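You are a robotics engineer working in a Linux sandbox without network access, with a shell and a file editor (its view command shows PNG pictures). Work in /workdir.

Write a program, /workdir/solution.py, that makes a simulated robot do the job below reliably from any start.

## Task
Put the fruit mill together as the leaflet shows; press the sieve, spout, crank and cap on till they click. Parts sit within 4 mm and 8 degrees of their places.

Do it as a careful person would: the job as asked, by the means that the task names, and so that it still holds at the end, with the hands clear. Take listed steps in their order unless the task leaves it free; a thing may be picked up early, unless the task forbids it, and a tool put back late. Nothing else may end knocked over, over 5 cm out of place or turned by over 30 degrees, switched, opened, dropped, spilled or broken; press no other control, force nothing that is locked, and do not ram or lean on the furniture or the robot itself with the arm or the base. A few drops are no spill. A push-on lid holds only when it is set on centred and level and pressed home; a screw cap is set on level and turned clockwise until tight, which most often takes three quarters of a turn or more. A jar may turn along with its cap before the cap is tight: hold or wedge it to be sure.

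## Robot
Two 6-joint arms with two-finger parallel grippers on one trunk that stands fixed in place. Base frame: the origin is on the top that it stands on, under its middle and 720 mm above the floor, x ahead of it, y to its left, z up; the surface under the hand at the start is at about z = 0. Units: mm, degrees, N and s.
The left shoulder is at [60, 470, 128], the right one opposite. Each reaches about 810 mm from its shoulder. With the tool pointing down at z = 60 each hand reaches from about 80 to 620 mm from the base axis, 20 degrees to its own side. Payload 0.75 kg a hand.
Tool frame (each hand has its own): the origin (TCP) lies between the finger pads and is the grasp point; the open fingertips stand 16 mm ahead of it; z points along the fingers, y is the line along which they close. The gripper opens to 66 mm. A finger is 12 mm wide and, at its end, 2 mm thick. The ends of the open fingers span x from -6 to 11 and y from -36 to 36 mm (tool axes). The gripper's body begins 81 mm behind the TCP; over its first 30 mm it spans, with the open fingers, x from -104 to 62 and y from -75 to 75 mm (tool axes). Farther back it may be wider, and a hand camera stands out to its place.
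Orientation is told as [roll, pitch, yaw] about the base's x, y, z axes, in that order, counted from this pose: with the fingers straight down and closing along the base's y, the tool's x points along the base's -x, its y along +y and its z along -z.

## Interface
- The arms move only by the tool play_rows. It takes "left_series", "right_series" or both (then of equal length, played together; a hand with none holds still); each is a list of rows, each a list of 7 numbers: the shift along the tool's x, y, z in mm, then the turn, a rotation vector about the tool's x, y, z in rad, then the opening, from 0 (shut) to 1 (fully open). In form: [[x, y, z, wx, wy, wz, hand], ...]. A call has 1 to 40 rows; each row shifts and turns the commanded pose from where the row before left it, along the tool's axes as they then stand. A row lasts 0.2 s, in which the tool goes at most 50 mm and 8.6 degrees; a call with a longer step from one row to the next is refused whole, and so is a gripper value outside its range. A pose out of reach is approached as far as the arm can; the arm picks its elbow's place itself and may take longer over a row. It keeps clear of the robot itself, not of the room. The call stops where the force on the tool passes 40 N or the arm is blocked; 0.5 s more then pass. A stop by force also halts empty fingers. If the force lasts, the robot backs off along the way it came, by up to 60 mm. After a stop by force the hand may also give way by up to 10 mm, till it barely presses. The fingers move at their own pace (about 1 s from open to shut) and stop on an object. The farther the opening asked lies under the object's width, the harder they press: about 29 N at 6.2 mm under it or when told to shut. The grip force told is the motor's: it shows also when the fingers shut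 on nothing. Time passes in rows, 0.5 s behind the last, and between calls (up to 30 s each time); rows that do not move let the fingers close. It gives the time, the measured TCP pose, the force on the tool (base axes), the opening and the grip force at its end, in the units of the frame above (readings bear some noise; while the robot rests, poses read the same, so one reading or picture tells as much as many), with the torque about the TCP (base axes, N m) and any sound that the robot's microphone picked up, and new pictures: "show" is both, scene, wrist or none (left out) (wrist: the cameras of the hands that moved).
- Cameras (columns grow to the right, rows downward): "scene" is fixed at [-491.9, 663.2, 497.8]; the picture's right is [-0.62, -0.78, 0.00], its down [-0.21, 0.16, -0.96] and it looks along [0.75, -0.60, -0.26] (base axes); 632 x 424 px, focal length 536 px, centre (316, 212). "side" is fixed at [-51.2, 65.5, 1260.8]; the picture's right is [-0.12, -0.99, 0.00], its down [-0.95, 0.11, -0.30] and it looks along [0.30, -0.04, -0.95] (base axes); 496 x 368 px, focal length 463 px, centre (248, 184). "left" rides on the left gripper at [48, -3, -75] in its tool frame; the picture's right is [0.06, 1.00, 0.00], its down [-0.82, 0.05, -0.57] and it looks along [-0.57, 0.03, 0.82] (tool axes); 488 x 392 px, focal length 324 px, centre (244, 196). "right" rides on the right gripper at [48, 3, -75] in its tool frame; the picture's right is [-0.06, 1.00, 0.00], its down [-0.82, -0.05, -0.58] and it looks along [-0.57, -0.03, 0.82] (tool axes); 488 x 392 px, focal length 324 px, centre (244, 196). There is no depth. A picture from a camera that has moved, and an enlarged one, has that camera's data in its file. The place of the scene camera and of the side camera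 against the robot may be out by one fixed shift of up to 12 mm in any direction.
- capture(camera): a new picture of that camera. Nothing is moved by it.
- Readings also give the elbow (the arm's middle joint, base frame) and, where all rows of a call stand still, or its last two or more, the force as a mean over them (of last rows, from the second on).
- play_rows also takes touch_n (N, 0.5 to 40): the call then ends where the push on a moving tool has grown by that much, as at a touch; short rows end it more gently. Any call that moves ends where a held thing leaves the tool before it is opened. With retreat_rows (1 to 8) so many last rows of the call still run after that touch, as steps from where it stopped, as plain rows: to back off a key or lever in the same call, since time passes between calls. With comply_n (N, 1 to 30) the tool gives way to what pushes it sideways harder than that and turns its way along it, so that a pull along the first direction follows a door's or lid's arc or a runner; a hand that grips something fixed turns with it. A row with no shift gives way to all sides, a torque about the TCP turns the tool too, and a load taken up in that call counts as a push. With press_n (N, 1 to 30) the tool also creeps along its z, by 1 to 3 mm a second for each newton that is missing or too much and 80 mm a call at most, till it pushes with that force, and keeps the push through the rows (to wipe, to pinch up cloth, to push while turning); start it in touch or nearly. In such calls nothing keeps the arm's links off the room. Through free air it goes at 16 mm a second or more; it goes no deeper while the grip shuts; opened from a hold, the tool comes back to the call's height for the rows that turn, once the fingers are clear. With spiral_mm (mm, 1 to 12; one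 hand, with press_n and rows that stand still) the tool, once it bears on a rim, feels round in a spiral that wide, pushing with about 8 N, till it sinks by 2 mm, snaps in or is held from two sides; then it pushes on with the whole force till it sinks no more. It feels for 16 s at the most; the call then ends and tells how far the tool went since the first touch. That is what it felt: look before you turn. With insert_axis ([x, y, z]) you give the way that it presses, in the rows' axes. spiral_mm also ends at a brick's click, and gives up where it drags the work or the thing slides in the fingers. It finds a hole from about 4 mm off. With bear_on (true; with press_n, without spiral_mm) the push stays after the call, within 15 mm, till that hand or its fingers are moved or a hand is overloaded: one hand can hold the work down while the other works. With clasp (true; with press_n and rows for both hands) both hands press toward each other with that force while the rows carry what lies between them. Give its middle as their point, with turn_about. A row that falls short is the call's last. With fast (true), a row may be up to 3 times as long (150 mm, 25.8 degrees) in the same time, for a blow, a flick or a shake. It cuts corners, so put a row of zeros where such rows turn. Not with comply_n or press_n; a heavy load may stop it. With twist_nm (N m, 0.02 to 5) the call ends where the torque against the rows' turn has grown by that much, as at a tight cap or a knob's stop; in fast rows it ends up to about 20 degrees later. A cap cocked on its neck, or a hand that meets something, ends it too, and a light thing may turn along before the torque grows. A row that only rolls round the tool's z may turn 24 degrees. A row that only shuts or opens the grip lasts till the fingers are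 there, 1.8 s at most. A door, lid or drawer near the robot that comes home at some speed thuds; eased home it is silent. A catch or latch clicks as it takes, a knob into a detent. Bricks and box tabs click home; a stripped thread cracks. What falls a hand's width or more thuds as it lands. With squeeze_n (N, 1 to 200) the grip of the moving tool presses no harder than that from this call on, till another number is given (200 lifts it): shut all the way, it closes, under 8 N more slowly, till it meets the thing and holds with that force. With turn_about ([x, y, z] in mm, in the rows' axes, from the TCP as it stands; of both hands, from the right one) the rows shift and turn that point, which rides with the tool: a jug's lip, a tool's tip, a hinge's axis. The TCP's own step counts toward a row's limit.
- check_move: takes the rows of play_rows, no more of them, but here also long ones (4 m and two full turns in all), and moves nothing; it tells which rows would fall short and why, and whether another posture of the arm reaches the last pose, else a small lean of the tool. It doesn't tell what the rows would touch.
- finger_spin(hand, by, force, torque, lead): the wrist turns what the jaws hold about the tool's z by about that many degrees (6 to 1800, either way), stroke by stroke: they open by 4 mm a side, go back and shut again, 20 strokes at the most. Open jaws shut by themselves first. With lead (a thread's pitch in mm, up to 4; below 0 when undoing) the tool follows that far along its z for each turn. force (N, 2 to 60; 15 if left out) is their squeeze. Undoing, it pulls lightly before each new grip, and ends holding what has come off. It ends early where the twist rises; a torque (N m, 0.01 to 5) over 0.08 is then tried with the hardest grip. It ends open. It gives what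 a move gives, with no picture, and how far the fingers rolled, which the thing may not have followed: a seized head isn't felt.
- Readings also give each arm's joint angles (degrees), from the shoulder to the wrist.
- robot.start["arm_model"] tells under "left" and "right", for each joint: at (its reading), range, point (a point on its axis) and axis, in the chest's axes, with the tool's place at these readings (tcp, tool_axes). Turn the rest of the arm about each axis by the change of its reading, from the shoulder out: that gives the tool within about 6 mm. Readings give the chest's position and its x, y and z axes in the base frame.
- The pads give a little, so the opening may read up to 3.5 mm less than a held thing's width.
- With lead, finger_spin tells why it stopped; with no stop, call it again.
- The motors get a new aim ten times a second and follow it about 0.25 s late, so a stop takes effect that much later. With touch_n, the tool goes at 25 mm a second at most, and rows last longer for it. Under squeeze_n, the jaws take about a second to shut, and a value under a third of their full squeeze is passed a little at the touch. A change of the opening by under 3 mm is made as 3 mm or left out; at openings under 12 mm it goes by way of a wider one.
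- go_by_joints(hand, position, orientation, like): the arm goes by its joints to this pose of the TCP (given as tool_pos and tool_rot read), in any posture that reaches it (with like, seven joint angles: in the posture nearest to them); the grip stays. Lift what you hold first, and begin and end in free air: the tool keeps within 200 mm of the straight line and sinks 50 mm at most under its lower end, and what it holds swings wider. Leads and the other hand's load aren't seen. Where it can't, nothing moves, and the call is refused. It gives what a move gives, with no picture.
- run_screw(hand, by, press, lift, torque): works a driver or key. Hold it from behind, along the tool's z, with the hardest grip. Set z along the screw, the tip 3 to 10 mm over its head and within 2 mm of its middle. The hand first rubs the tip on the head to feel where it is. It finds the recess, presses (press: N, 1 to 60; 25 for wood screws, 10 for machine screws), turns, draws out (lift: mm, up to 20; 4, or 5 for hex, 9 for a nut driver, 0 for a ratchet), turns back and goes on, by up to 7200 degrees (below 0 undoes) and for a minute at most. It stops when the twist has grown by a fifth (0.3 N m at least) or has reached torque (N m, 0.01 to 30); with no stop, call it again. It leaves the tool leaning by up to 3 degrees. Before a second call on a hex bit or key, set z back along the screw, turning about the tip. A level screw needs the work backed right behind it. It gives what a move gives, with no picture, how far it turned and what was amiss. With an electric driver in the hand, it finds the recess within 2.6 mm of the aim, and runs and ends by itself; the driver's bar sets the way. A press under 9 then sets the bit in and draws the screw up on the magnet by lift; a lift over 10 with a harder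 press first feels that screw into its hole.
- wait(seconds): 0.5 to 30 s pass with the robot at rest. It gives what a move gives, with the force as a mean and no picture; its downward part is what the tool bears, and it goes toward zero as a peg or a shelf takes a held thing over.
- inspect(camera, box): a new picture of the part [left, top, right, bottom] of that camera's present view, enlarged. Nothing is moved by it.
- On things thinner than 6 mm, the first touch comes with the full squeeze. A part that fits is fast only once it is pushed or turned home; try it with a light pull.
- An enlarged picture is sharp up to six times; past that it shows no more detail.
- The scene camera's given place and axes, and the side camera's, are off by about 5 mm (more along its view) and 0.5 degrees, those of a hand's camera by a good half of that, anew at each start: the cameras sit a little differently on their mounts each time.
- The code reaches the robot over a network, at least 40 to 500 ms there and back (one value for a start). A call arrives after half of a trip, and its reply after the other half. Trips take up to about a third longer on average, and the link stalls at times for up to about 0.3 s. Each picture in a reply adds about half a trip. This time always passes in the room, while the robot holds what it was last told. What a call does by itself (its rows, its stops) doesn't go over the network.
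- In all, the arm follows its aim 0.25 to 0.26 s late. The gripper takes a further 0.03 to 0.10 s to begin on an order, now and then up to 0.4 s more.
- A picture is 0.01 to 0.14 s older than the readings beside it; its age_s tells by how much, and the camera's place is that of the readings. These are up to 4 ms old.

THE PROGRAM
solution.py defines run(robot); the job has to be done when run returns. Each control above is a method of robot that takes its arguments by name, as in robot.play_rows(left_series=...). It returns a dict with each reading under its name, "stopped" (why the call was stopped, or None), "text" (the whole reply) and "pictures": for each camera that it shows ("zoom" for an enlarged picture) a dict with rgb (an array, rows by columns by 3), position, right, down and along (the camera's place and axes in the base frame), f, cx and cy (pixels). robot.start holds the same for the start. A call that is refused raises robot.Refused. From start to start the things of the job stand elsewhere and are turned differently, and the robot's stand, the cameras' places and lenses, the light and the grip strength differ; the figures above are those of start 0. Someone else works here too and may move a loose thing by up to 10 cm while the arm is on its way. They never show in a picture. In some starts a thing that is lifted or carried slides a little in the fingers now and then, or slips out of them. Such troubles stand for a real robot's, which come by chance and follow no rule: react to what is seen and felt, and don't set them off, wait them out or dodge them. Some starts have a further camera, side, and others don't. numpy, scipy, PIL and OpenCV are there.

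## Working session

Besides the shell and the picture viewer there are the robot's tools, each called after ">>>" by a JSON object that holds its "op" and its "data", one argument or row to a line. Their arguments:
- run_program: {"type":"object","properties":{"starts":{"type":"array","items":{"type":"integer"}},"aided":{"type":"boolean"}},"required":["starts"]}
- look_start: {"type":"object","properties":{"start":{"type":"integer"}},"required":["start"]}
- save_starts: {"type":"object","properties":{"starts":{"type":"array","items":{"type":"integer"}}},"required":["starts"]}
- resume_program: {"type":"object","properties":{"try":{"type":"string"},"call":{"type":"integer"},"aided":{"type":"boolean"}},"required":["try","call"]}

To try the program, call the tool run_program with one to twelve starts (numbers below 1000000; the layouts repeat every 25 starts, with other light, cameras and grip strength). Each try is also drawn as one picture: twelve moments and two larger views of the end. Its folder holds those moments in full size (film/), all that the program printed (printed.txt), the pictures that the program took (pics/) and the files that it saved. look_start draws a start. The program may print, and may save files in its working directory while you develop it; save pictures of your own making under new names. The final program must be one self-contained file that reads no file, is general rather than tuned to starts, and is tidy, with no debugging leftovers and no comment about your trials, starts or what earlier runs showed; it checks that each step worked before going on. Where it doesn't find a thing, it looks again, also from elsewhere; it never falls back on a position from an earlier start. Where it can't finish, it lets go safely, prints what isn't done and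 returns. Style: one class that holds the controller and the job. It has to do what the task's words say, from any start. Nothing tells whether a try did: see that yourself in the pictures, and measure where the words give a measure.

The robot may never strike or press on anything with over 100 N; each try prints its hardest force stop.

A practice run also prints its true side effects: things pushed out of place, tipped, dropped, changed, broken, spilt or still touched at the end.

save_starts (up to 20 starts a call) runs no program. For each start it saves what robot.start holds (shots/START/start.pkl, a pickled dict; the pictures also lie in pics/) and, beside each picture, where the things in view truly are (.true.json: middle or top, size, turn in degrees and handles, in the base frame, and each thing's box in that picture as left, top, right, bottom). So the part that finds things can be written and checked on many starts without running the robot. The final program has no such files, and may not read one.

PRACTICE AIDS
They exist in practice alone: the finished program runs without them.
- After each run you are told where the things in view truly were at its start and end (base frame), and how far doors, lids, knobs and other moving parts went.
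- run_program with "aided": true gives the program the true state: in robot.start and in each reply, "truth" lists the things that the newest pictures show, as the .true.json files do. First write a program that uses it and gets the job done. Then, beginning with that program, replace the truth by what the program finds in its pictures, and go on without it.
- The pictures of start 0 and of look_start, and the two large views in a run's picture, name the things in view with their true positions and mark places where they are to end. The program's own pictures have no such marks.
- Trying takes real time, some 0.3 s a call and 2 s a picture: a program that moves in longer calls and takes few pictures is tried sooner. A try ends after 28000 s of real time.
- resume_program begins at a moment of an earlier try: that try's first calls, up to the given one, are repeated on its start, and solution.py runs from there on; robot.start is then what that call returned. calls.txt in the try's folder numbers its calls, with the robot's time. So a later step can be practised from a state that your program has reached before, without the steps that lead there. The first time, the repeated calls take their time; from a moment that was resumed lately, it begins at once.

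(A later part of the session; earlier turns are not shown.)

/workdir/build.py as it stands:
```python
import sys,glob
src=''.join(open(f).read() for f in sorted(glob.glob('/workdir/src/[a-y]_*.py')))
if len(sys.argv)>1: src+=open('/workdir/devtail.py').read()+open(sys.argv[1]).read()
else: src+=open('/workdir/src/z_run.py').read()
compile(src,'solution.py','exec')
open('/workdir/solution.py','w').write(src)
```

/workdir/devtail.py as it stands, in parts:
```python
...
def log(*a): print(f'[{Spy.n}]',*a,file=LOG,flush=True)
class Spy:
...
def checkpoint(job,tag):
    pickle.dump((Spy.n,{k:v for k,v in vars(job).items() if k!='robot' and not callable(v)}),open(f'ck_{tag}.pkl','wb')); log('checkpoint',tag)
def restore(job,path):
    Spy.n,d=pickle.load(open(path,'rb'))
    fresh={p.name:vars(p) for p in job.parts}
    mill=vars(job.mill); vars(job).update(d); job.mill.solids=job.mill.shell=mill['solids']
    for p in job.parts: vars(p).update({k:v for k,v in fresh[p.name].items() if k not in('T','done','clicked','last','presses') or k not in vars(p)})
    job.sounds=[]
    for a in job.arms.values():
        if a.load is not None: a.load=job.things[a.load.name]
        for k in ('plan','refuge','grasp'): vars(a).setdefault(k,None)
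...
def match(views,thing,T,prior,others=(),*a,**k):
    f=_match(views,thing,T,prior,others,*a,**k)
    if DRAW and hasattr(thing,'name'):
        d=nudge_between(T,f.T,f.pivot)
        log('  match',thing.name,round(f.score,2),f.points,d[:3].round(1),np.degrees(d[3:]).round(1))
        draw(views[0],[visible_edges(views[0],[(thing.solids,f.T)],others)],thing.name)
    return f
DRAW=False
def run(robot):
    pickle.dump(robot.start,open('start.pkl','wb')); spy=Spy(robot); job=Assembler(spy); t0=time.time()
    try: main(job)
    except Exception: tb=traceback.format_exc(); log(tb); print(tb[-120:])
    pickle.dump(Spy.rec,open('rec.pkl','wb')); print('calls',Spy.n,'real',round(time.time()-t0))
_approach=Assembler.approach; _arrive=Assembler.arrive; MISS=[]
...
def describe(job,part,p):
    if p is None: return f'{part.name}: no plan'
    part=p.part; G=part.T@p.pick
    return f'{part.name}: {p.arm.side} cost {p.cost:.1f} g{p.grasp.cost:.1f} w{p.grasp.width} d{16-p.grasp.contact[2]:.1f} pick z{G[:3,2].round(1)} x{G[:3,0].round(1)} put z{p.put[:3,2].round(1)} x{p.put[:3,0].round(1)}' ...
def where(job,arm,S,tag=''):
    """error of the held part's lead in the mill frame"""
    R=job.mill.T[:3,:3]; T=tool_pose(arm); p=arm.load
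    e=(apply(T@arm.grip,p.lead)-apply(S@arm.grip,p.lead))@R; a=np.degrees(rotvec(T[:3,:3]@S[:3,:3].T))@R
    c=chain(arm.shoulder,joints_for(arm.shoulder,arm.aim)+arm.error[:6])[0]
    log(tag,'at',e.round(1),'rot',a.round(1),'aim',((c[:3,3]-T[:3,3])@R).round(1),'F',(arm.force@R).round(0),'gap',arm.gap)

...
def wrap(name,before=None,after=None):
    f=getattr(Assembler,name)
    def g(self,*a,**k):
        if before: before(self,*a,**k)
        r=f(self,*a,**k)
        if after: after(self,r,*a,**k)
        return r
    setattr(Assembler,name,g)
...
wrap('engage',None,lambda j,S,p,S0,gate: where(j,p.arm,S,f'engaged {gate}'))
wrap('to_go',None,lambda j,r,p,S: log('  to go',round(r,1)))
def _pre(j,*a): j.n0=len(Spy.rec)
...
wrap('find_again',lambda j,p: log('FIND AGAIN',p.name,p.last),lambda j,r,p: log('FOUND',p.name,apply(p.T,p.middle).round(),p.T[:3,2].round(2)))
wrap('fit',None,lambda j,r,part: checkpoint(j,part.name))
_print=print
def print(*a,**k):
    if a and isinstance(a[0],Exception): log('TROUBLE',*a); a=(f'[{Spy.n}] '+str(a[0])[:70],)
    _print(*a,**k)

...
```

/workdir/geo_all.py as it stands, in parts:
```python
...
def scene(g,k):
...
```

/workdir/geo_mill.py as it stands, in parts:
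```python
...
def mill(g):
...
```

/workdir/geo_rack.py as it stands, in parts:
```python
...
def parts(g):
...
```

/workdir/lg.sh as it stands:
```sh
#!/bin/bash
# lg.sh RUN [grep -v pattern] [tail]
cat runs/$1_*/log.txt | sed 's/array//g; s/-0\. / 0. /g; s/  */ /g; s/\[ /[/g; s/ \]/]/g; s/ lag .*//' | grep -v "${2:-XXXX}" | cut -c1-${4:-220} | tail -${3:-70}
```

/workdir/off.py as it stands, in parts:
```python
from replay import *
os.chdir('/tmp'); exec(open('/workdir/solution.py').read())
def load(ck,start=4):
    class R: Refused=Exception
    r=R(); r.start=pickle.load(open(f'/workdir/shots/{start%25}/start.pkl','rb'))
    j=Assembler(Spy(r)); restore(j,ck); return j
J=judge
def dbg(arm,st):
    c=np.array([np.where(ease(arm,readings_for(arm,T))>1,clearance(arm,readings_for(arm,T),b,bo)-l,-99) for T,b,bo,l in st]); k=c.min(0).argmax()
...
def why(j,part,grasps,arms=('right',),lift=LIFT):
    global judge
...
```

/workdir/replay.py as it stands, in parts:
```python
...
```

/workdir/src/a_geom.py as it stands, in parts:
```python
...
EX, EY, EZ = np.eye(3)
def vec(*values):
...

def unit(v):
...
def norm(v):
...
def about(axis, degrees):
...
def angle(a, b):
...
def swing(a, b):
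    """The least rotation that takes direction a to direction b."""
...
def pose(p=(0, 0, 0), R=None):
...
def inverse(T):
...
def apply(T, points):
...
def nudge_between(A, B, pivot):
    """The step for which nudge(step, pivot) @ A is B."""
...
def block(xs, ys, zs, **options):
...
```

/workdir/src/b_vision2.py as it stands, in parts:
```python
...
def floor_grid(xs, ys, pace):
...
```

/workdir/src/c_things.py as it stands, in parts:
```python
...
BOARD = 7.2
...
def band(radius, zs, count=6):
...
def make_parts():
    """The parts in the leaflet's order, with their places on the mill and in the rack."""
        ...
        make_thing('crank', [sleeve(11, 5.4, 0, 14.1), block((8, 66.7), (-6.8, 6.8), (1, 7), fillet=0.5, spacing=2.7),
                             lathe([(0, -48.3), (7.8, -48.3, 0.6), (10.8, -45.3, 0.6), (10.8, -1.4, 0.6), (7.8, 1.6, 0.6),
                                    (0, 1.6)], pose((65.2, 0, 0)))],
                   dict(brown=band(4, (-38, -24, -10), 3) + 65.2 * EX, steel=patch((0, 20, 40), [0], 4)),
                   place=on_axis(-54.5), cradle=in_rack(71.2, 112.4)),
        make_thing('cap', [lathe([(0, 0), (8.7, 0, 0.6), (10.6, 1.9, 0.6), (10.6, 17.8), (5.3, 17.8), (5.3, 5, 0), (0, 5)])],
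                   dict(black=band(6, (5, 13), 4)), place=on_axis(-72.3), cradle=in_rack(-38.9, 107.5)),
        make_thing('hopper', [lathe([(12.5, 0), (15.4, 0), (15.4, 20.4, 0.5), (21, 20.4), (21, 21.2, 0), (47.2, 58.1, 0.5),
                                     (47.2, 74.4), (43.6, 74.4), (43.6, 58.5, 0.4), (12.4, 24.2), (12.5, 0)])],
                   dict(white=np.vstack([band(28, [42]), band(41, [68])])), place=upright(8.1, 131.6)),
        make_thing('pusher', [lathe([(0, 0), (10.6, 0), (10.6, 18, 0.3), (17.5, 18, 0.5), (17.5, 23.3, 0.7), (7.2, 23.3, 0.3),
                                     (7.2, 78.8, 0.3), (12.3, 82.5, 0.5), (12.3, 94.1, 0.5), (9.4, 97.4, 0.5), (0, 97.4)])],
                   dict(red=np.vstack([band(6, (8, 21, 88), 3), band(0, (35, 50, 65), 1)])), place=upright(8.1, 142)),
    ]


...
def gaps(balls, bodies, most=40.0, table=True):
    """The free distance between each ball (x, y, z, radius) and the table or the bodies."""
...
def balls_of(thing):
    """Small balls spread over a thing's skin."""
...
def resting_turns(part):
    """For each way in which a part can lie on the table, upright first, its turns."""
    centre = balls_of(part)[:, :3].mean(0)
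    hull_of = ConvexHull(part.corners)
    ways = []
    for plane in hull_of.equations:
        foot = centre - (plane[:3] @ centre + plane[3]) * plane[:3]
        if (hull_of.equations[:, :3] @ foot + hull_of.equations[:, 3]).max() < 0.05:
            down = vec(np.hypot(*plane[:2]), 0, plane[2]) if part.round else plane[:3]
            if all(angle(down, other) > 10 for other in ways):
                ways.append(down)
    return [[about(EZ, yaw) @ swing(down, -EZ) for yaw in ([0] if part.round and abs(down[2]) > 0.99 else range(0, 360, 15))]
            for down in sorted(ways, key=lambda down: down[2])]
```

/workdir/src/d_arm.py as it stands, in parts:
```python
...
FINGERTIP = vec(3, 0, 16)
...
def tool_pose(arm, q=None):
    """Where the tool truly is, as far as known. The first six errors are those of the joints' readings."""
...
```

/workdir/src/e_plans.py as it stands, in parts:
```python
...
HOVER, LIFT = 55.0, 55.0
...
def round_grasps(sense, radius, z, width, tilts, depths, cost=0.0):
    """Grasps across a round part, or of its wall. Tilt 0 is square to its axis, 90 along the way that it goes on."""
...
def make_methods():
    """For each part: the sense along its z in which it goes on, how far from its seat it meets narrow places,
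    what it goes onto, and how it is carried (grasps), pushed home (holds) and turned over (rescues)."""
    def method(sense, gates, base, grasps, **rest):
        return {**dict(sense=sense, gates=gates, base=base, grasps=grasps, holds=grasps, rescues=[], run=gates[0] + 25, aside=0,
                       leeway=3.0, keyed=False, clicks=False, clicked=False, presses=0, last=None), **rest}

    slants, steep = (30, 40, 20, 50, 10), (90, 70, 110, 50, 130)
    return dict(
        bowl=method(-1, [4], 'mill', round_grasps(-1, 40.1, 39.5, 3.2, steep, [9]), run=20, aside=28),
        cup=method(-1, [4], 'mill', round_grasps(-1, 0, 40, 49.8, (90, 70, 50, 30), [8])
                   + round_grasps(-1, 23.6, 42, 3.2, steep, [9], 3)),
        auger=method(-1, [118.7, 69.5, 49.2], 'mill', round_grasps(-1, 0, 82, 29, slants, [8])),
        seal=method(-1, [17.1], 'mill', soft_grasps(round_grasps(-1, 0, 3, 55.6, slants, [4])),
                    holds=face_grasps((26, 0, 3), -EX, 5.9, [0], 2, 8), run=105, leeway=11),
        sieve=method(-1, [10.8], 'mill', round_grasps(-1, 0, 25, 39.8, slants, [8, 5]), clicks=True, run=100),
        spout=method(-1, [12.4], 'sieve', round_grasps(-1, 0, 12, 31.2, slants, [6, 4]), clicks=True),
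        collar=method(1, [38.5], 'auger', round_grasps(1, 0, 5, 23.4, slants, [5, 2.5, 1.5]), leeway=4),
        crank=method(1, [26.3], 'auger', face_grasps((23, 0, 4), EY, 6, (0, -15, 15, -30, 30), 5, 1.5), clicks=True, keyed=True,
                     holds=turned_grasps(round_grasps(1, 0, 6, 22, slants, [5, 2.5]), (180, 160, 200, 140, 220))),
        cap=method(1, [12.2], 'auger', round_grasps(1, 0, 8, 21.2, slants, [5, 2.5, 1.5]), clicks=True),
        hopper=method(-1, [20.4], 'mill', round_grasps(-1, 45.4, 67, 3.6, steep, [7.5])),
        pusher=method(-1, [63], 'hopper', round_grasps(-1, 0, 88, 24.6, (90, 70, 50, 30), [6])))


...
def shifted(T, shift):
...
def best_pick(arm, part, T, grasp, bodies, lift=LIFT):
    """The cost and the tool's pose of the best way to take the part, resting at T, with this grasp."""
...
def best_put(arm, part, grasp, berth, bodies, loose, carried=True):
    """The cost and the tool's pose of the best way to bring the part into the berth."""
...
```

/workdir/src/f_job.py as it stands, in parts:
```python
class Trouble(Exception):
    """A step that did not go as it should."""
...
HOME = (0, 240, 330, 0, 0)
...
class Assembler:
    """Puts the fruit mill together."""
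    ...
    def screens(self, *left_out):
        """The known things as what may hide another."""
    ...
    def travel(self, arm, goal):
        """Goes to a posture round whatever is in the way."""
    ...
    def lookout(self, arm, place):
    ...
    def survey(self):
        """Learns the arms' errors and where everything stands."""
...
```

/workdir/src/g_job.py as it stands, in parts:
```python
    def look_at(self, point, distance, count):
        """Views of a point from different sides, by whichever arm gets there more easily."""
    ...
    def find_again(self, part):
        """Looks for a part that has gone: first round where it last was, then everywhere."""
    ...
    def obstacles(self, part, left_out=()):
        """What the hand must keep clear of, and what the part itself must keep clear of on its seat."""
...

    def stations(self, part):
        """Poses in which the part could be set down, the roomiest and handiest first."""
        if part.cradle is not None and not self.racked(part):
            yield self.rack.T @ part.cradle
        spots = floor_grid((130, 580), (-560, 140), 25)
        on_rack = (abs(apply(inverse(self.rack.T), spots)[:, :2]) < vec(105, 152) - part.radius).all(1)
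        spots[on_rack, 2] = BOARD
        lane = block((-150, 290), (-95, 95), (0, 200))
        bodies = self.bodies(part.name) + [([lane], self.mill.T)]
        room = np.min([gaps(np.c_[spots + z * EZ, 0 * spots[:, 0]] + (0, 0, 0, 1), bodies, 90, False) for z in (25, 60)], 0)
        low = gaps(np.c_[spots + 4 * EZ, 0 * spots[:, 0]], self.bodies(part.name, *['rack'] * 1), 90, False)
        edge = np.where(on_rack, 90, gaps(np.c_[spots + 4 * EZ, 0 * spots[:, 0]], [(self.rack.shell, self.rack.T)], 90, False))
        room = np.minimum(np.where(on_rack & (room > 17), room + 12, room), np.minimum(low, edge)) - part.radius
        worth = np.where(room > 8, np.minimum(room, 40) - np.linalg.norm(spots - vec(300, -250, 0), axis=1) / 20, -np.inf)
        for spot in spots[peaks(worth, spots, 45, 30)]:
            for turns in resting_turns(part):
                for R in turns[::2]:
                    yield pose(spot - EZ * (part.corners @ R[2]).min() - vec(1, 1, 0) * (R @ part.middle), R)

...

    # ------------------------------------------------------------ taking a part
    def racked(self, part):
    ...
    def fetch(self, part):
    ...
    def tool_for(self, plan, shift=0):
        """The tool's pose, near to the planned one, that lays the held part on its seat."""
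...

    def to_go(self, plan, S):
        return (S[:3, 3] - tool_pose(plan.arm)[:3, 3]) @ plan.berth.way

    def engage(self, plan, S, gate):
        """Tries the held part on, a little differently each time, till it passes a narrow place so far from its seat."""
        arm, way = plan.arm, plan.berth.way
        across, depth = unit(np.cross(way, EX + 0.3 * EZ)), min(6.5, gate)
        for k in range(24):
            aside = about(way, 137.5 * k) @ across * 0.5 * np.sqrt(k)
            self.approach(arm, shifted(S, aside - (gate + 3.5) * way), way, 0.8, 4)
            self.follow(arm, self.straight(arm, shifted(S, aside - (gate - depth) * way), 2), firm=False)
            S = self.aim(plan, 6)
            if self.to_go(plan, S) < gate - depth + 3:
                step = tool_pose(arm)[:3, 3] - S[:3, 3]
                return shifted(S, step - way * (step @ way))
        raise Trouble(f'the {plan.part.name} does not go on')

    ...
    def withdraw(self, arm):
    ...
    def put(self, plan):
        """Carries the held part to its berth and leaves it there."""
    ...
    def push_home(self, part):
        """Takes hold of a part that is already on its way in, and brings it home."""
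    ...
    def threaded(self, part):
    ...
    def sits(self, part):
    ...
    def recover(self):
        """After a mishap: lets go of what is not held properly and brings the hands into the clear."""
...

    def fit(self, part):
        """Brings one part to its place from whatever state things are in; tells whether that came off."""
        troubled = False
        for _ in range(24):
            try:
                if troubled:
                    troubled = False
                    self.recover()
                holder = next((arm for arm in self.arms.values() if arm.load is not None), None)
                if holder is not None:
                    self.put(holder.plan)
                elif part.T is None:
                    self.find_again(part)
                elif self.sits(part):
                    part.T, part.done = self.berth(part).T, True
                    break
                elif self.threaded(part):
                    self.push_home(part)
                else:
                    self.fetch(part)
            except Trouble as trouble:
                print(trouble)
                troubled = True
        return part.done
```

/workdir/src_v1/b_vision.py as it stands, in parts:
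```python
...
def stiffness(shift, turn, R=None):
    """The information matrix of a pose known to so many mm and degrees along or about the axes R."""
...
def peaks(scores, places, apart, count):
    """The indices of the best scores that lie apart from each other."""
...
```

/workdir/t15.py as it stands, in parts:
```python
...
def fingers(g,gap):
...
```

```bash
cd /workdir; rm -rf src_v2; cp -r src src_v2; grep -h -A0 -E "^\[[0-9]+\] (bowl|cup|auger|seal|sieve|spout|collar|crank|cap|hopper|pusher): |grip 0" runs/0{17,19,29,30,33,34,35}_*/log.txt | sed 's/pick.*//' | cut -c1-70 | tail -40
python3 - <<'E'
import re
p='/workdir/src/g_job.py'; s=open(p).read()
a=s.index('    def stations(self, part):'); b=s.index('    # ------------------------------------------------------------ taking a part')
s=s[:a]+'''    def stations(self, part, clear):
        """Poses in which the part could be set down, the roomiest and handiest first. Clear: away from the mill."""
        spots = floor_grid((130, 600), (-600, 140), 20)
        inside = (self.rack.corners.max(0) - abs(apply(inverse(self.rack.T), spots)))[:, :2].min(1)
        spots[inside > 0, 2] = BOARD
        lane = block((-150, 290), (-95, 95), (0, 200))
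        bodies = self.bodies(part.name, 'rack') + [(self.rack.shell[1:], self.rack.T)] + [([lane], self.mill.T)] * clear
        room = np.min([gaps(np.c_[spots + z * EZ, np.zeros(len(spots))], bodies, 99, False) for z in (3, 35)] + [abs(inside)], 0)
        worth = np.minimum(room - part.radius, 35) - np.linalg.norm(spots - vec(330, -200, 0), axis=1) / 12
        for spot in spots[peaks(np.where(room > part.radius + 5, worth, -np.inf), spots, 40, 30)]:
            for turns in resting_turns(part):
                for R in turns[::2]:
                    yield pose(spot - EZ * (part.corners @ R[2]).min() - vec(1, 1, 0) * (R @ part.middle), R)

    def stopover(self, part, holder=None, clear=False, limit=np.inf):
        """A plan to set the part down where it can be taken well, or None."""
        berth, (bodies, loose) = self.berth(part), self.obstacles(part)

        def best_few(grasps, rate):
            rated = [(rate(arm, grasp)[0] + grasp.cost, arm, grasp) for arm in self.arms.values() for grasp in grasps]
            rated = sorted((option for option in rated if option[0] < limit), key=lambda option: option[0])
            return [option for k, option in enumerate(rated)
                    if not any(o[1] is option[1] and angle(o[2].T[:3, 2], option[2].T[:3, 2]) < 15
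                               and o[2].T[:3, 1] @ option[2].T[:3, 1] > 0 for o in rated[:k])][:8]

        def cheapest(options, T):
            rated = [(cost + taking, S, arm, grasp) for cost, arm, grasp in options
                     for taking, S in [best_pick(arm, part, T, grasp, bodies)]]
            return min(rated, key=lambda option: option[0])

        first = [(0, holder, holder.grasp)] if holder else best_few(
            part.grasps + part.rescues, lambda arm, grasp: best_pick(arm, part, part.T, grasp, bodies))
        second = best_few(part.grasps, lambda arm, grasp: best_put(arm, part, grasp, berth, bodies, loose))
        best = None
        for k, T in enumerate(self.stations(part, clear) if first and second else ()):
            if best and limit < 6 + first[0][0] / 3 + second[0][0] + k / 30:
                break
            setting, S, arm, grasp = cheapest(first, T)
            cost = 3 + setting / 3
            if cost + second[0][0] < limit and (cost := cost + cheapest(second, T)[0]) < limit:
                pick = None if holder else inverse(part.T) @ best_pick(arm, part, part.T, grasp, bodies)[1]
                limit, best = cost, Bag(cost=cost, part=part, arm=arm, grasp=grasp, pick=pick, put=S,
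                                        berth=Bag(T=T, way=-EZ, final=False, entry=LIFT * EZ))
        return best

    def next_move(self, part):
        """The plan for the part; failing that, one that clears its way or lays it down better."""
        plan = self.plan(part, part.grasps)
        loose = [p for p in self.parts if p is not part and p.T is not None and not p.done and not self.racked(p)]
        if plan is None and loose and self.plan(part, part.grasps, [p.name for p in loose]):
            for other in loose:
                if not plan and not self.plan(part, part.grasps, [p.name for p in loose if p is not other]):
                    plan = self.stopover(other, clear=True)
        elif plan and plan.cost > 16 and not part.relaid:
            plan = self.stopover(part, limit=plan.cost - 2) or plan
        plan = plan or self.stopover(part)
        if plan is None:
            raise Trouble(f'there is no way to take the {part.name}')
        plan.part.relaid |= not plan.berth.final
        return plan

    def revise(self, arm):
        """The plan for the held part, made anew if that has slid in the fingers."""
        plan, part = arm.plan, arm.load
        slide = nudge_between(arm.grasp.T, inverse(arm.grip), apply(arm.grasp.T, arm.grasp.contact))
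        if part.round or part.name == 'auger':
            slide = nudge_between(plan.put, self.tool_for(plan), apply(plan.put, FINGERTIP))
        if norm(slide[:3]) > 4 or norm(slide[3:]) > 0.12:
            arm.grasp = Bag(**{**vars(arm.grasp), 'T': inverse(arm.grip)})
            cost, S = best_put(arm, part, arm.grasp, self.berth(part), *self.obstacles(part))
            if plan.berth.final and np.isfinite(cost):
                arm.plan = Bag(**{**vars(plan), 'grasp': arm.grasp, 'put': S})
            else:
                arm.plan = self.stopover(part, arm, clear=part is not self.due()) or plan
        return arm.plan

'''+s[b:]
s=s.replace('''    def to_go(self, plan, S):
        return (S[:3, 3] - tool_pose(plan.arm)[:3, 3]) @ plan.berth.way
''','''    def astray(self, plan, S):
        """The shift that would bring the held part's leading end to its seat."""
        lead = apply(plan.arm.grip, plan.part.lead)
        return apply(S, lead) - apply(tool_pose(plan.arm), lead)

    def to_go(self, plan, S):
        return self.astray(plan, S) @ plan.berth.way
''')
s=s.replace('''                step = tool_pose(arm)[:3, 3] - S[:3, 3]
                return shifted(S, step - way * (step @ way))
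''','''                return shifted(S, way * self.to_go(plan, S) - self.astray(plan, S))
''')
a=s.index('    def fit(self, part):')
s=s[:a]+'''    def due(self):
        return next((part for part in self.parts if not part.done), None)

    def advance(self, part):
        """Does the next step that brings the part toward its place, from whatever state things are in."""
        holder = next((arm for arm in self.arms.values() if arm.load is not None), None)
        missing = [p for p in self.parts if p.T is None and (p is part or p.last is not None)]
        if holder is not None:
            self.put(self.revise(holder))
        elif missing:
            self.find_again(missing[0])
        elif self.sits(part):
            part.T, part.done = self.berth(part).T, True
        elif self.threaded(part):
            self.push_home(part)
        else:
            self.fetch(part)

    def review(self):
        """Looks the finished mill over; a part that is out of place counts as not done."""
        views = self.look_at(apply(self.mill.T, vec(60, 0, 90)), 300, 4)
        for view in views:
            view.T = view.T @ inverse(inverse(view.T) @ match([view], self.mill, self.mill.T, stiffness(5, 1), self.screens('mill'), 12).T) \\
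                @ inverse(view.T) @ self.mill.T
        for part in self.parts:
            found = match(views, part, part.T, stiffness(3, 4), self.screens(part.name), 8)
            if found.points > 80 and found.score > 0.3:
                part.T = found.T
                part.done = self.sits(part)

    def assemble(self):
        self.survey()
        reviewed, troubled = False, False
        while self.due() or not reviewed:
            part = self.due()
            try:
                if troubled:
                    troubled = False
                    self.recover()
                if part is None:
                    reviewed = True
                    self.review()
                elif part.setbacks < 10 and part.steps < 40:
                    part.steps += 1
                    self.advance(part)
                else:
                    return
            except (Trouble, self.robot.Refused) as trouble:
                print(trouble)
                troubled = True
                if part is not None:
                    part.setbacks += 1

    def finish(self):
        """Sets down what is still held, takes the hands away and tells what is not done."""
        for arm in self.arms.values():
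            try:
                self.withdraw(arm)
                if arm.load is not None:
                    arm.plan = self.stopover(arm.load, arm, clear=True)
                    if arm.plan:
                        self.put(arm.plan)
                self.travel(arm, self.lookout(arm, HOME))
            except (Trouble, self.robot.Refused) as trouble:
                print(trouble)
        undone = [part.name for part in self.parts if not part.done]
        print('Not done: ' + ', '.join(undone) if undone else 'The mill is put together.')

    def run(self):
        try:
            self.assemble()
        except (Trouble, self.robot.Refused) as trouble:
            print(trouble)
        self.finish()
'''
s=s.replace('''            view.T = view.T @ inverse(inverse(view.T) @ match([view], self.mill, self.mill.T, stiffness(5, 1), self.screens('mill'), 12).T) \\
                @ inverse(view.T) @ self.mill.T
''','''            found = match([view], self.mill, self.mill.T, stiffness(5, 1), self.screens('mill'), 12)
            view.T = self.mill.T @ inverse(found.T) @ view.T
''')
open(p,'w').write(s)
p='/workdir/src/e_plans.py'; s=open(p).read()
s=s.replace("clicked=False, presses=0, last=None)","clicked=False, presses=0, last=None, relaid=False,\n                       steps=0, setbacks=0)")
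s=s.replace("round_grasps(1, 0, 8, 21.2, slants, [5, 2.5, 1.5])","round_grasps(1, 0, 8, 21.2, (15, 25, 5, 35, -5, -15, 50), [5, 3.5, 2.5])")
s=s.replace("round_grasps(1, 0, 5, 23.4, slants, [5, 2.5, 1.5])","round_grasps(1, 0, 5, 23.4, slants + (0, -10), [5, 3.5, 2.5, 1.5])")
open(p,'w').write(s)
open('/workdir/src/z_run.py','w').write('''

def run(robot):
    Assembler(robot).run()
''')
p='/workdir/devtail.py'; s=open(p).read()
s=s.replace("wrap('fit',None,lambda j,r,part: checkpoint(j,part.name))","wrap('advance',None,lambda j,r,part: part.done and checkpoint(j,part.name))\nwrap('survey',None,lambda j,r: checkpoint(j,'survey'))\nwrap('recover',lambda j: checkpoint(j,f'trouble{Spy.n}'))\nwrap('put',lambda j,p: log('PUT',p.part.name,'final' if p.berth.final else p.berth.T[:3,3].round()))")
s=s.replace("if k not in('T','done','clicked','last','presses')","if k not in('T','done','clicked','last','presses','relaid')")
s=s.replace("    job.sounds=[]\n","    job.sounds=[]; job.survey=lambda: None\n")
s=s.replace("part=p.part; G=part.T@p.pick","part=p.part; G=p.put if p.pick is None else part.T@p.pick")
s=s.replace("wrap('to_go',None,lambda j,r,p,S: log('  to go',round(r,1)))","wrap('aim',None,lambda j,S,p,reach: log('  to go',round(j.to_go(p,S),1)))")
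open(p,'w').write(s)
E
cat > x13.py <<'E'
def tr(job,tag):
    job.robot.capture(camera='scene'); t=Spy.truth
    log(tag,' '.join(f"{n[-5:]} {t[n]['centre'][0]:.0f}/{t[n]['centre'][1]:.0f}/{t[n]['centre'][2]:.0f}" for n in ('auger','cone sieve','crank','crank cap') if n in t))
def main(job):
    global DRAW
    restore(job,'/workdir/runs/035_start4/ck_crank.pkl'); DRAW=True
    for p in job.parts[:8]: p.T=job.berth(p).T; p.clicked=p.clicks; p.done=True
    job.run()
E
python3 build.py x13.py; cat > t30.py <<'E'
exec(open('/workdir/off.py').read())
j=load('/workdir/runs/035_start4/ck_crank.pkl')
for p in j.parts[:8]: p.T=j.berth(p).T; p.done=True
cap=j.parts[8]; print(cap.T[:3,3].round(), j.rack.T[:3,3].round(), j.rack.T[:3,0].round(2))
t=time.time(); print(describe(j,cap,j.plan(cap,cap.grasps)),time.time()-t)
t=time.time(); print(describe(j,cap,j.stopover(cap)),time.time()-t)
E
python3 t30.py
```

```text
--
[184] seal: right cost 6.0 g0.0 w55.6 d4.0 
--
[204]   grip 0 -> 27.7 3.6
--
[274] spout: right cost 3.3 g1.2 w31.2 d6.0 
--
[286]   grip 0 -> 30.1 29.8
--
[313] collar: left cost 10.4 g1.8 w23.4 d1.5 
--
[330]   grip 0 -> 22.1 30.1
--
[313] collar: left cost 10.4 g1.8 w23.4 d1.5 
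--
[324]   grip 0 -> 22.1 30.2
--
[342] crank: right cost 7.0 g0.0 w6 d5.0 
--
[363]   grip 0 -> 4.9 29.6
--
[380] crank: right cost 6.2 g2.5 w22 d5.0 
--
[392]   grip 0 -> 20.4 30.4
--
[410] cap: left cost 16.8 g1.8 w21.2 d1.5 
--
[422]   grip 0 -> 21.0 30.1
--
[440] cap: right cost 6.0 g2.5 w21.2 d5.0 
--
[456]   grip 0 -> 20.5 29.6
--
[342] crank: right cost 7.0 g0.0 w6 d5.0 
--
[359]   grip 0 -> 4.9 30.0
--
[392] cap: left cost 17.8 g1.8 w21.2 d1.5 
--
[403]   grip 0 -> 20.9 30.1
[471.  26.  41.] [360.  -4.   0.] [-0.08 -1.    0.  ]
cap: right cost 15.0 g5.0 w21.2 d2.5 pick z[ 0.2  0.2 -1. ] x[0.  1.  0.3] put z[ 0.   0.3 -1. ] x[0.  1.  0.3] 0.24638128280639648
cap: right cost 13.9 g5.0 w21.2 d2.5 pick z[ 0.2  0.2 -1. ] x[0.  1.  0.3] put z[-0.  -0.5 -0.9] x[ 0.   0.9 -0.5] STATION [ 250. -194.    6.] z[-0.  -0.7  0.7] 1.180464267730713
```

```bash
cd /workdir; python3 - <<'E'
p='/workdir/src/c_things.py'; s=open(p).read()
old=s[s.index("    centre = balls_of(part)[:, :3].mean(0)\n"):s.index("    return [[about(EZ, yaw) @ swing(down, -EZ)")]
new='''    corners = part.corners - balls_of(part)[:, :3].mean(0)
    planes = ConvexHull(corners).equations
    ways = []
    for normal, height in zip(planes[:, :3], -planes[:, 3]):
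        tipped = (band(np.tan(np.radians(20)), [1], 8) @ swing(EZ, normal).T)
        if (planes[:, :3] @ normal * height + planes[:, 3]).max() < 0.05 and (corners @ unit(tipped).T).max(0).min() > 0.99 * height:
            down = vec(np.hypot(*normal[:2]), 0, normal[2]) if part.round else normal
            if all(angle(down, other) > 10 for other in ways):
                ways.append(down)
'''
s=s.replace(old,new); open(p,'w').write(s)
E
python3 build.py x13.py; cat > t31.py <<'E'
exec(open('/workdir/off.py').read())
for p in make_parts(): print(p.name,p.round,[(np.round(t[0][2],2).tolist(),len(t)) for t in resting_turns(p)])
E
python3 t31.py
```

```text
bowl True [([0.0, 0.0, 1.0], 1), ([-0.93, 0.0, 0.37], 24), ([-0.0, -0.0, -1.0], 1)]
cup True [([0.0, 0.0, 1.0], 1), ([-0.99, 0.0, 0.1], 24), ([-0.0, -0.0, -1.0], 1)]
auger True [([-1.0, 0.0, -0.03], 24)]
seal True [([0.0, 0.0, 1.0], 1), ([-0.0, -0.0, -1.0], 1)]
sieve True [([0.0, 0.0, 1.0], 1), ([-0.98, 0.0, -0.19], 24), ([-0.0, -0.0, -1.0], 1)]
spout True [([0.0, 0.0, 1.0], 1), ([-1.0, 0.0, 0.0], 24), ([-0.96, 0.0, -0.26], 24), ([-0.0, -0.0, -1.0], 1)]
collar True [([0.0, 0.0, 1.0], 1), ([-1.0, 0.0, 0.0], 24), ([-0.0, -0.0, -1.0], 1)]
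crank False [([0.58, 0.08, 0.81], 24), ([0.56, -0.23, 0.8], 24), ([-0.0, -1.0, 0.0], 24), ([-0.0, 1.0, 0.0], 24), ([-0.13, 0.0, -0.99], 24)]
cap True [([0.0, 0.0, 1.0], 1), ([-1.0, 0.0, 0.0], 24), ([-0.0, -0.0, -1.0], 1)]
hopper True [([0.0, 0.0, 1.0], 1), ([-0.88, 0.0, 0.48], 24), ([-0.0, -0.0, -1.0], 1)]
pusher True [([0.0, 0.0, 1.0], 1), ([-1.0, 0.0, -0.07], 24), ([-0.0, -0.0, -1.0], 1)]
```

>>> {"op": "resume_program", "data": {
  "try": "035_start4",
  "call": 391,
  "aided": true
}}

```text
start 4: the program ran to its end; ended at 1080 s after 166 calls; force stops 0; side effects: none; picture: runs/036_start4/film.png
truly, at the start (base frame, mm): pulp bowl middle [256.0, -447.0, 24.0], turned 40.0 degrees; peel cup middle [472.0, -374.0, 26.0], turned -40.0 degrees; auger middle [228.0, 12.0, 40.0], turned -100.0 degrees; mill seal middle [404.0, 73.0, 40.0], turned -17.0 degrees; brass collar middle [385.0, 19.0, 40.0], turned -129.0 degrees; hopper middle [206.0, -304.0, 37.0], turned -111.0 degrees; pusher middle [490.0, -277.0, 49.0], turned 127.0 degrees; cone sieve middle [312.0, 56.0, 40.0], turned 84.0 degrees; peel spout middle [304.0, -45.0, 40.0], turned 84.0 degrees; crank middle [431.0, -59.0, 41.0], turned -4.0 degrees; crank cap middle [465.0, 23.0, 40.0], turned 89.0 degrees; leaflet middle [634.0, 502.0, 133.0], turned -90.0 degrees; press handle middle [415.0, 312.0, 17.0], turned -90.0 degrees; hopper holder middle [425.0, -505.0, 11.0], turned -90.0 degrees; drain disc middle [330.0, 322.0, 13.0], turned -90.0 degrees; washer middle [245.0, 332.0, 19.0], turned -90.0 degrees
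truly, at the end (base frame, mm): pulp bowl middle [356.0, -266.0, 32.0], turned 93.0 degrees; peel cup middle [357.0, -343.0, 34.0], turned -50.0 degrees; auger middle [355.0, -206.0, 104.0], turned -180.0 degrees; mill seal middle [355.0, -217.0, 104.0], turned -95.0 degrees; brass collar middle [355.0, -144.0, 104.0], turned 180.0 degrees; hopper middle [355.0, -187.0, 168.0], turned -134.0 degrees; pusher middle [356.0, -188.0, 186.0], turned -42.0 degrees; cone sieve middle [355.0, -264.0, 105.0], turned 168.0 degrees; peel spout middle [355.0, -314.0, 105.0], turned 3.0 degrees; crank middle [354.0, -106.0, 72.0], turned -7.0 degrees; crank cap middle [355.0, -113.0, 104.0], turned -179.0 degrees; drain disc middle [330.0, 322.0, 13.0], turned -90.0 degrees; hopper holder middle [425.0, -505.0, 11.0], turned -90.0 degrees; spindle middle [335.0, 207.0, 65.0], turned -90.0 degrees; press handle middle [415.0, 312.0, 17.0], turned -90.0 degrees; press basket middle [295.0, 687.0, 38.0], turned -90.0 degrees
The mill is put together.
calls 557 real 195
```

```bash
cd /workdir; ./lg.sh 036 "approach\|tint\|match" 60 200; ./lg.sh 036 "approach\|tint" 17 100 | grep match
```

```text
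[436] checkpoint cap
[436] hopper: right cost 0.8 g0.0 w3.6 d7.5 pick z[0. 0. -1.] x[0. 1. -0.] put z[0. 0. -1.] x[0.3 0.9 0.]
[437] grip 21.6 -> 21.3 0.1
[444] grip 0 -> 1.0 29.5
[447] PUT hopper final
[449] to go 36.5
[451] to go 32.9
[457] to go 16.1
[457] engaged 20.4 at [0. 0. 16.1] rot [-0.2 -0.1 0.2] aim [-2.4 -5.4 -3.3] F [-4. 4. 4.] gap 1.0
[458] seated at [0.1 0.2 2.7] rot [0.6 0.5 0.2] aim [-0.2 -5.4 6.2] F [-8. 10. 7.] gap 1.0
[459] grip 10.6 -> 11.0 0.0
[461] grip 66.0 -> 65.6 0.0
[462] SITS hopper True [-0.8 0.8 0.4] False
[462] checkpoint hopper
[462] pusher: right cost 0.7 g0.0 w24.6 d6.0 pick z[0. 0. -1.] x[-0.9 0.5 0.] put z[0. 0. -1.] x[0. 1. 0.]
[463] grip 42.6 -> 42.6 0.0
[476] grip 0 -> 24.3 30.0
[479] PUT pusher final
[481] to go 85.5
[483] to go 72.3
[487] to go 56.7
[487] engaged 63 at [0. 0. 56.7] rot [-0.1 0. 0.4] aim [0.7 -7.8 9.8] F [-10. 10. 8.] gap 24.3
[488] seated at [-0.1 -0.6 0.5] rot [0.1 0.2 0.5] aim [-0.1 -4.9 8.4] F [-8. 8. 5.] gap 24.3
[489] grip 31.6 -> 31.3 0.1
[491] grip 66.0 -> 66.0 0.0
[492] SITS pusher False [3. 2.1 0.7] False
[492] pusher: right cost 0.8 g0.0 w24.6 d6.0 pick z[0. 0. -1.] x[-0.6 0.8 0.] put z[0. 0. -1.] x[0. 1. 0.]
[493] grip 42.6 -> 43.0 0.1
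[501] grip 0 -> 24.1 29.6
[503] to go -0.3
[504] seated at [-0.1 -0.1 -0.1] rot [0.1 0. 0.5] aim [0.8 -5.3 8.6] F [-7. 6. 3.] gap 24.1
[505] grip 31.6 -> 32.1 0.0
[507] grip 66.0 -> 66.0 0.1
[508] SITS pusher False [3.1 1.2 0.8] False
[508] pusher: right cost 0.8 g0.0 w24.6 d6.0 pick z[0. 0. -1.] x[-0.3 0.9 0.] put z[0. 0. -1.] x[0. 1. 0.]
[509] grip 42.6 -> 43.0 0.0
[518] grip 0 -> 24.2 29.7
[520] to go -0.0
[521] seated at [-0.7 0.6 0.] rot [0.4 0. 0.6] aim [-0.1 -5.7 8.] F [-3. 2. -0.] gap 24.2
[522] grip 31.6 -> 31.2 0.1
[524] grip 66.0 -> 66.0 0.0
[525] SITS pusher True [3. 1.8 0.7] False
[525] checkpoint pusher
[534] SITS bowl True [-0.7 1. 1.8] False
[534] SITS cup True [1.7 1.3 0.8] False
[534] SITS seal True [0.2 0.3 0.3] False
[534] SITS sieve True [0.5 0.4 0.5] True
[534] SITS spout True [0.3 0.4 1.6] True
[534] SITS hopper True [-1. 1. 0.7] False
[534] SITS pusher False [-4.8 1.5 0.2] False
[534] SITS pusher False [-4.8 1.5 0.2] False
[534] pusher: right cost 0.7 g0.0 w24.6 d6.0 pick z[0. 0. -1.] x[-0.8 0.6 0.] put z[0. 0. -1.] x[0. 1. 0.]
[535] grip 42.6 -> 43.0 0.1
[548] grip 0 -> 24.5 29.8
[550] to go 0.1
[551] seated at [-0.4 0.8 0.2] rot [0.2 0.2 0.6] aim [-0.6 -6.2 7.] F [-8. 9. 7.] gap 24.5
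[552] grip 31.6 -> 31.5 0.0
[554] grip 66.0 -> 65.5 0.1
[555] SITS pusher True [2.8 1.6 0.7] False
[555] checkpoint pusher
[537] match pusher 0.41 183 [-0.9 1.3 6.] [-0.1 -0.6 0.]
[540] match pusher 0.4 196 [-0.3 0.5 -0.1] [0.1 -0.1 0.]
[549] match pusher 0.38 193 [0. -0.1 -1.3] [-0.1 0.1 0.]
[550] match pusher 0.38 193 [0.1 0. -0.1] [0. 0. -0.]
[550] match mill 0.37 73 [-0.2 0.1 -0.3] [0. 0. -0.]
[550] match hopper 0.49 195 [0.1 -0.1 0.2] [0.1 -0.1 0.]
[555] match mill 0.33 88 [0.3 0.6 -0.2] [0.1 0. 0.]
[555] match pusher 0.48 183 [0.8 0.8 2.7] [-0.8 -0.1 0.]
```

```bash
cd /workdir; ./lg.sh 036 "tint\|match" 300 200 | head -24; ./lg.sh 036 "approach\|tint" 300 100 | grep "534.*match"; python3 - <<'E'
import json,glob
for f in glob.glob('/workdir/shots/4/pics/*scene.true.json')+glob.glob('/workdir/start0/pics/*scene*.json'):
    d=json.load(open(f)); 
    if isinstance(d,list): print([t for t in d if t['name']=='pusher'])
    else: print(list(d)[:12], [t for t in d.get('things',[]) if t['name']=='pusher'])
E
```

```text
[391] cap: right cost 15.0 g5.0 w21.2 d2.5 pick z[0.2 0.2 -1.] x[0. 1. 0.3] put z[0. 0.3 -1.] x[0. 1. 0.3]
[392] grip 39.2 -> 39.7 0.0
[401] approach 1.5/1.2 2.4/0.6 1.5/-1.5 1.3/0.8 2.6/-3.5 0.5/-0.5
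[408] approach 2.7/4.2 2.0/-0.3 2.2/-3.1 0.6/1.1 0.6/0.8 0.4/-0.6
[409] grip 0 -> 21.0 30.0
[412] PUT cap final
[414] to go 35.6
[416] approach 2.3/0.4 1.2/-0.2
[417] to go 21.2
[419] approach 0.8/0.6 0.4/0.1
[421] to go 7.6
[421] engaged 12.2 at [-7.6 0. 0.] rot [0.1 -0.1 0.1] aim [0.8 -5. 13.7] F [-9. 7. -1.] gap 20.9
[431] REPLY None heard: snap
[432] press 9 8 4 9 8 8 10 14 14 16! 3 side [5.54 -1.9] drag 11
[432] after at [-1.7 -1.7 1.2] rot [-0.1 -0.2 0.2] aim [-2.4 -3. 10.3] F [-3. 1. -4.] gap 20.9
[432] seated at [-1.8 -1.1 1.8] rot [-0.1 -0.2 0.3] aim [-2.4 -3. 10.3] F [-3. 1. -4.] gap 20.9
[433] grip 28.2 -> 27.9 0.1
[435] grip 66.0 -> 65.9 0.0
[436] SITS cap True [1.2 1.8 1.3] True
[436] checkpoint cap
[436] hopper: right cost 0.8 g0.0 w3.6 d7.5 pick z[0. 0. -1.] x[0. 1. -0.] put z[0. 0. -1.] x[0.3 0.9 0.]
[437] grip 21.6 -> 21.3 0.1
[440] approach 1.1/0.1
[443] approach 1.3/0.3 0.3/0.1
[534] match mill 0.4 489 [-0.6 0.1 0.1] [0.2 0. 0.]
[534] match mill 0.51 298 [0.1 -1.3 1.4] [0.2 0. -0.1]
[534] match mill 0.37 400 [1. -0.6 0.] [0.3 0. -0.2]
[534] match mill 0.35 49 [0.4 1.2 0.6] [0. -0.1 0.]
[534] match bowl 0.45 425 [1. 0.3 -0.7] [1.2 -1.3 0.]
[534] match cup 0.46 397 [1.2 0.6 1.7] [0.1 0.8 0.]
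[534] match auger 0.0 0 [0. 0. 0.] [0. 0. 0.]
[534] match seal 0.57 179 [-0.1 -0.2 -0.3] [0.1 0. 0.3]
[534] match sieve 0.39 788 [0. -0.5 0.4] [-0.5 0. -0.1]
[534] match spout 0.45 347 [-0.3 -0.3 0.3] [1.6 0. -0.4]
[534] match collar 0.0 0 [0. 0. 0.] [0. 0. 0.]
[534] match crank 0.26 115 [0.1 0.8 -0.9] [0.1 0.7 -0.3]
[534] match cap 0.38 36 [0.3 0.8 0.6] [-0.3 0. 0.3]
[534] match hopper 0.5 1194 [0.8 -0.6 -1.] [-0.6 -0.3 0.]
[534] match pusher 0.34 736 [1.2 -0.9 -4.8] [-0.2 -0.2 0.]
['time_s', 'things'] [{'name': 'pusher', 'centre': [490.0, -277.0, 49.0], 'size': [35.0, 35.0, 98.0], 'yaw': 127.0, 'tilt': 0, 'foot_top_z': [0.0, 98.0], 'box': [412, 248, 435, 304]}]
['position', 'right', 'down', 'along', 'f', 'cx', 'cy', 'age_s'] []
```

View /workdir/runs/036_start4/film.png

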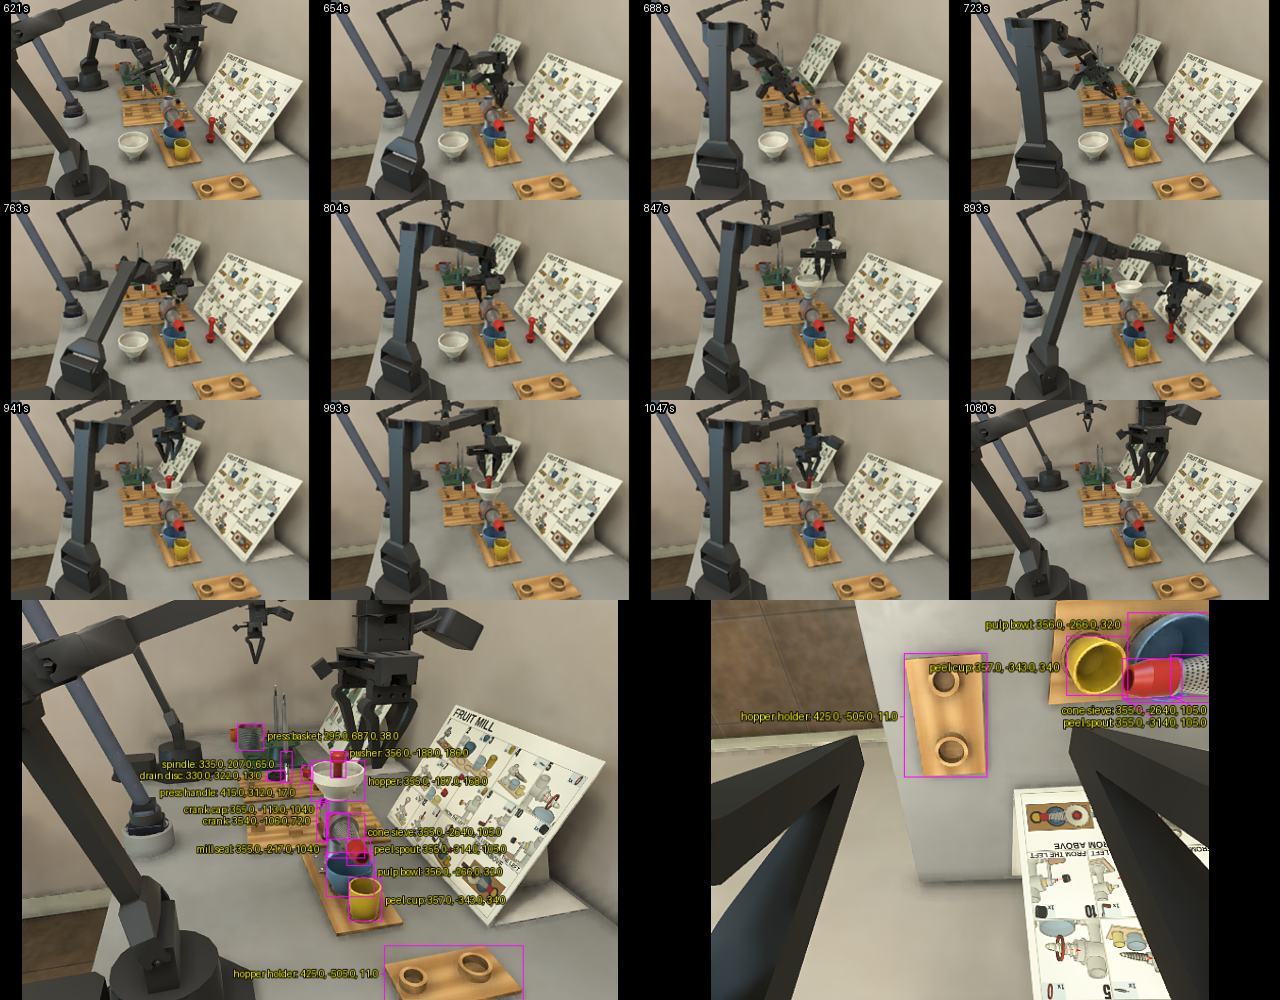

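```bash
cd /workdir; sed -i 's/place=upright(8.1, 142))/place=upright(8.1, 137.3))/; s/(43.6, 58.5, 0.4), (12.4, 24.2), (12.5, 0)/(43.6, 58.5, 0.4), (18.2, 24, 0.4), (12.5, 24), (12.5, 0)/' src/c_things.py
sed -i "s/pusher=method(-1, \[63\], 'hopper', round_grasps(-1, 0, 88, 24.6, (90, 70, 50, 30), \[6\]))/pusher=method(-1, [68], 'hopper', round_grasps(-1, 0, 88, 24.6, (90, 70, 50, 30), [6]), leeway=6)/" src/e_plans.py
cat > x14.py <<'E'
def _draw_on(j,r):
    global DRAW
    DRAW=True
    log('SURVEY mill',j.mill.T[:3,3].round(),j.mill.T[:3,0].round(2),' '.join(f'{t.name} {None if t.T is None else apply(t.T,t.middle).round().astype(int)}' for t in j.things.values() if t.cradle is None))
wrap('survey',None,_draw_on)
def main(job):
    job.run()
E
python3 build.py x14.py; grep -c "pusher=method(-1, \[68\]" solution.py; df -h /workdir | tail -1; du -sh runs
```

```text
1
/dev/vda        252G  2.3G   79G   3% /
696M	runs
```

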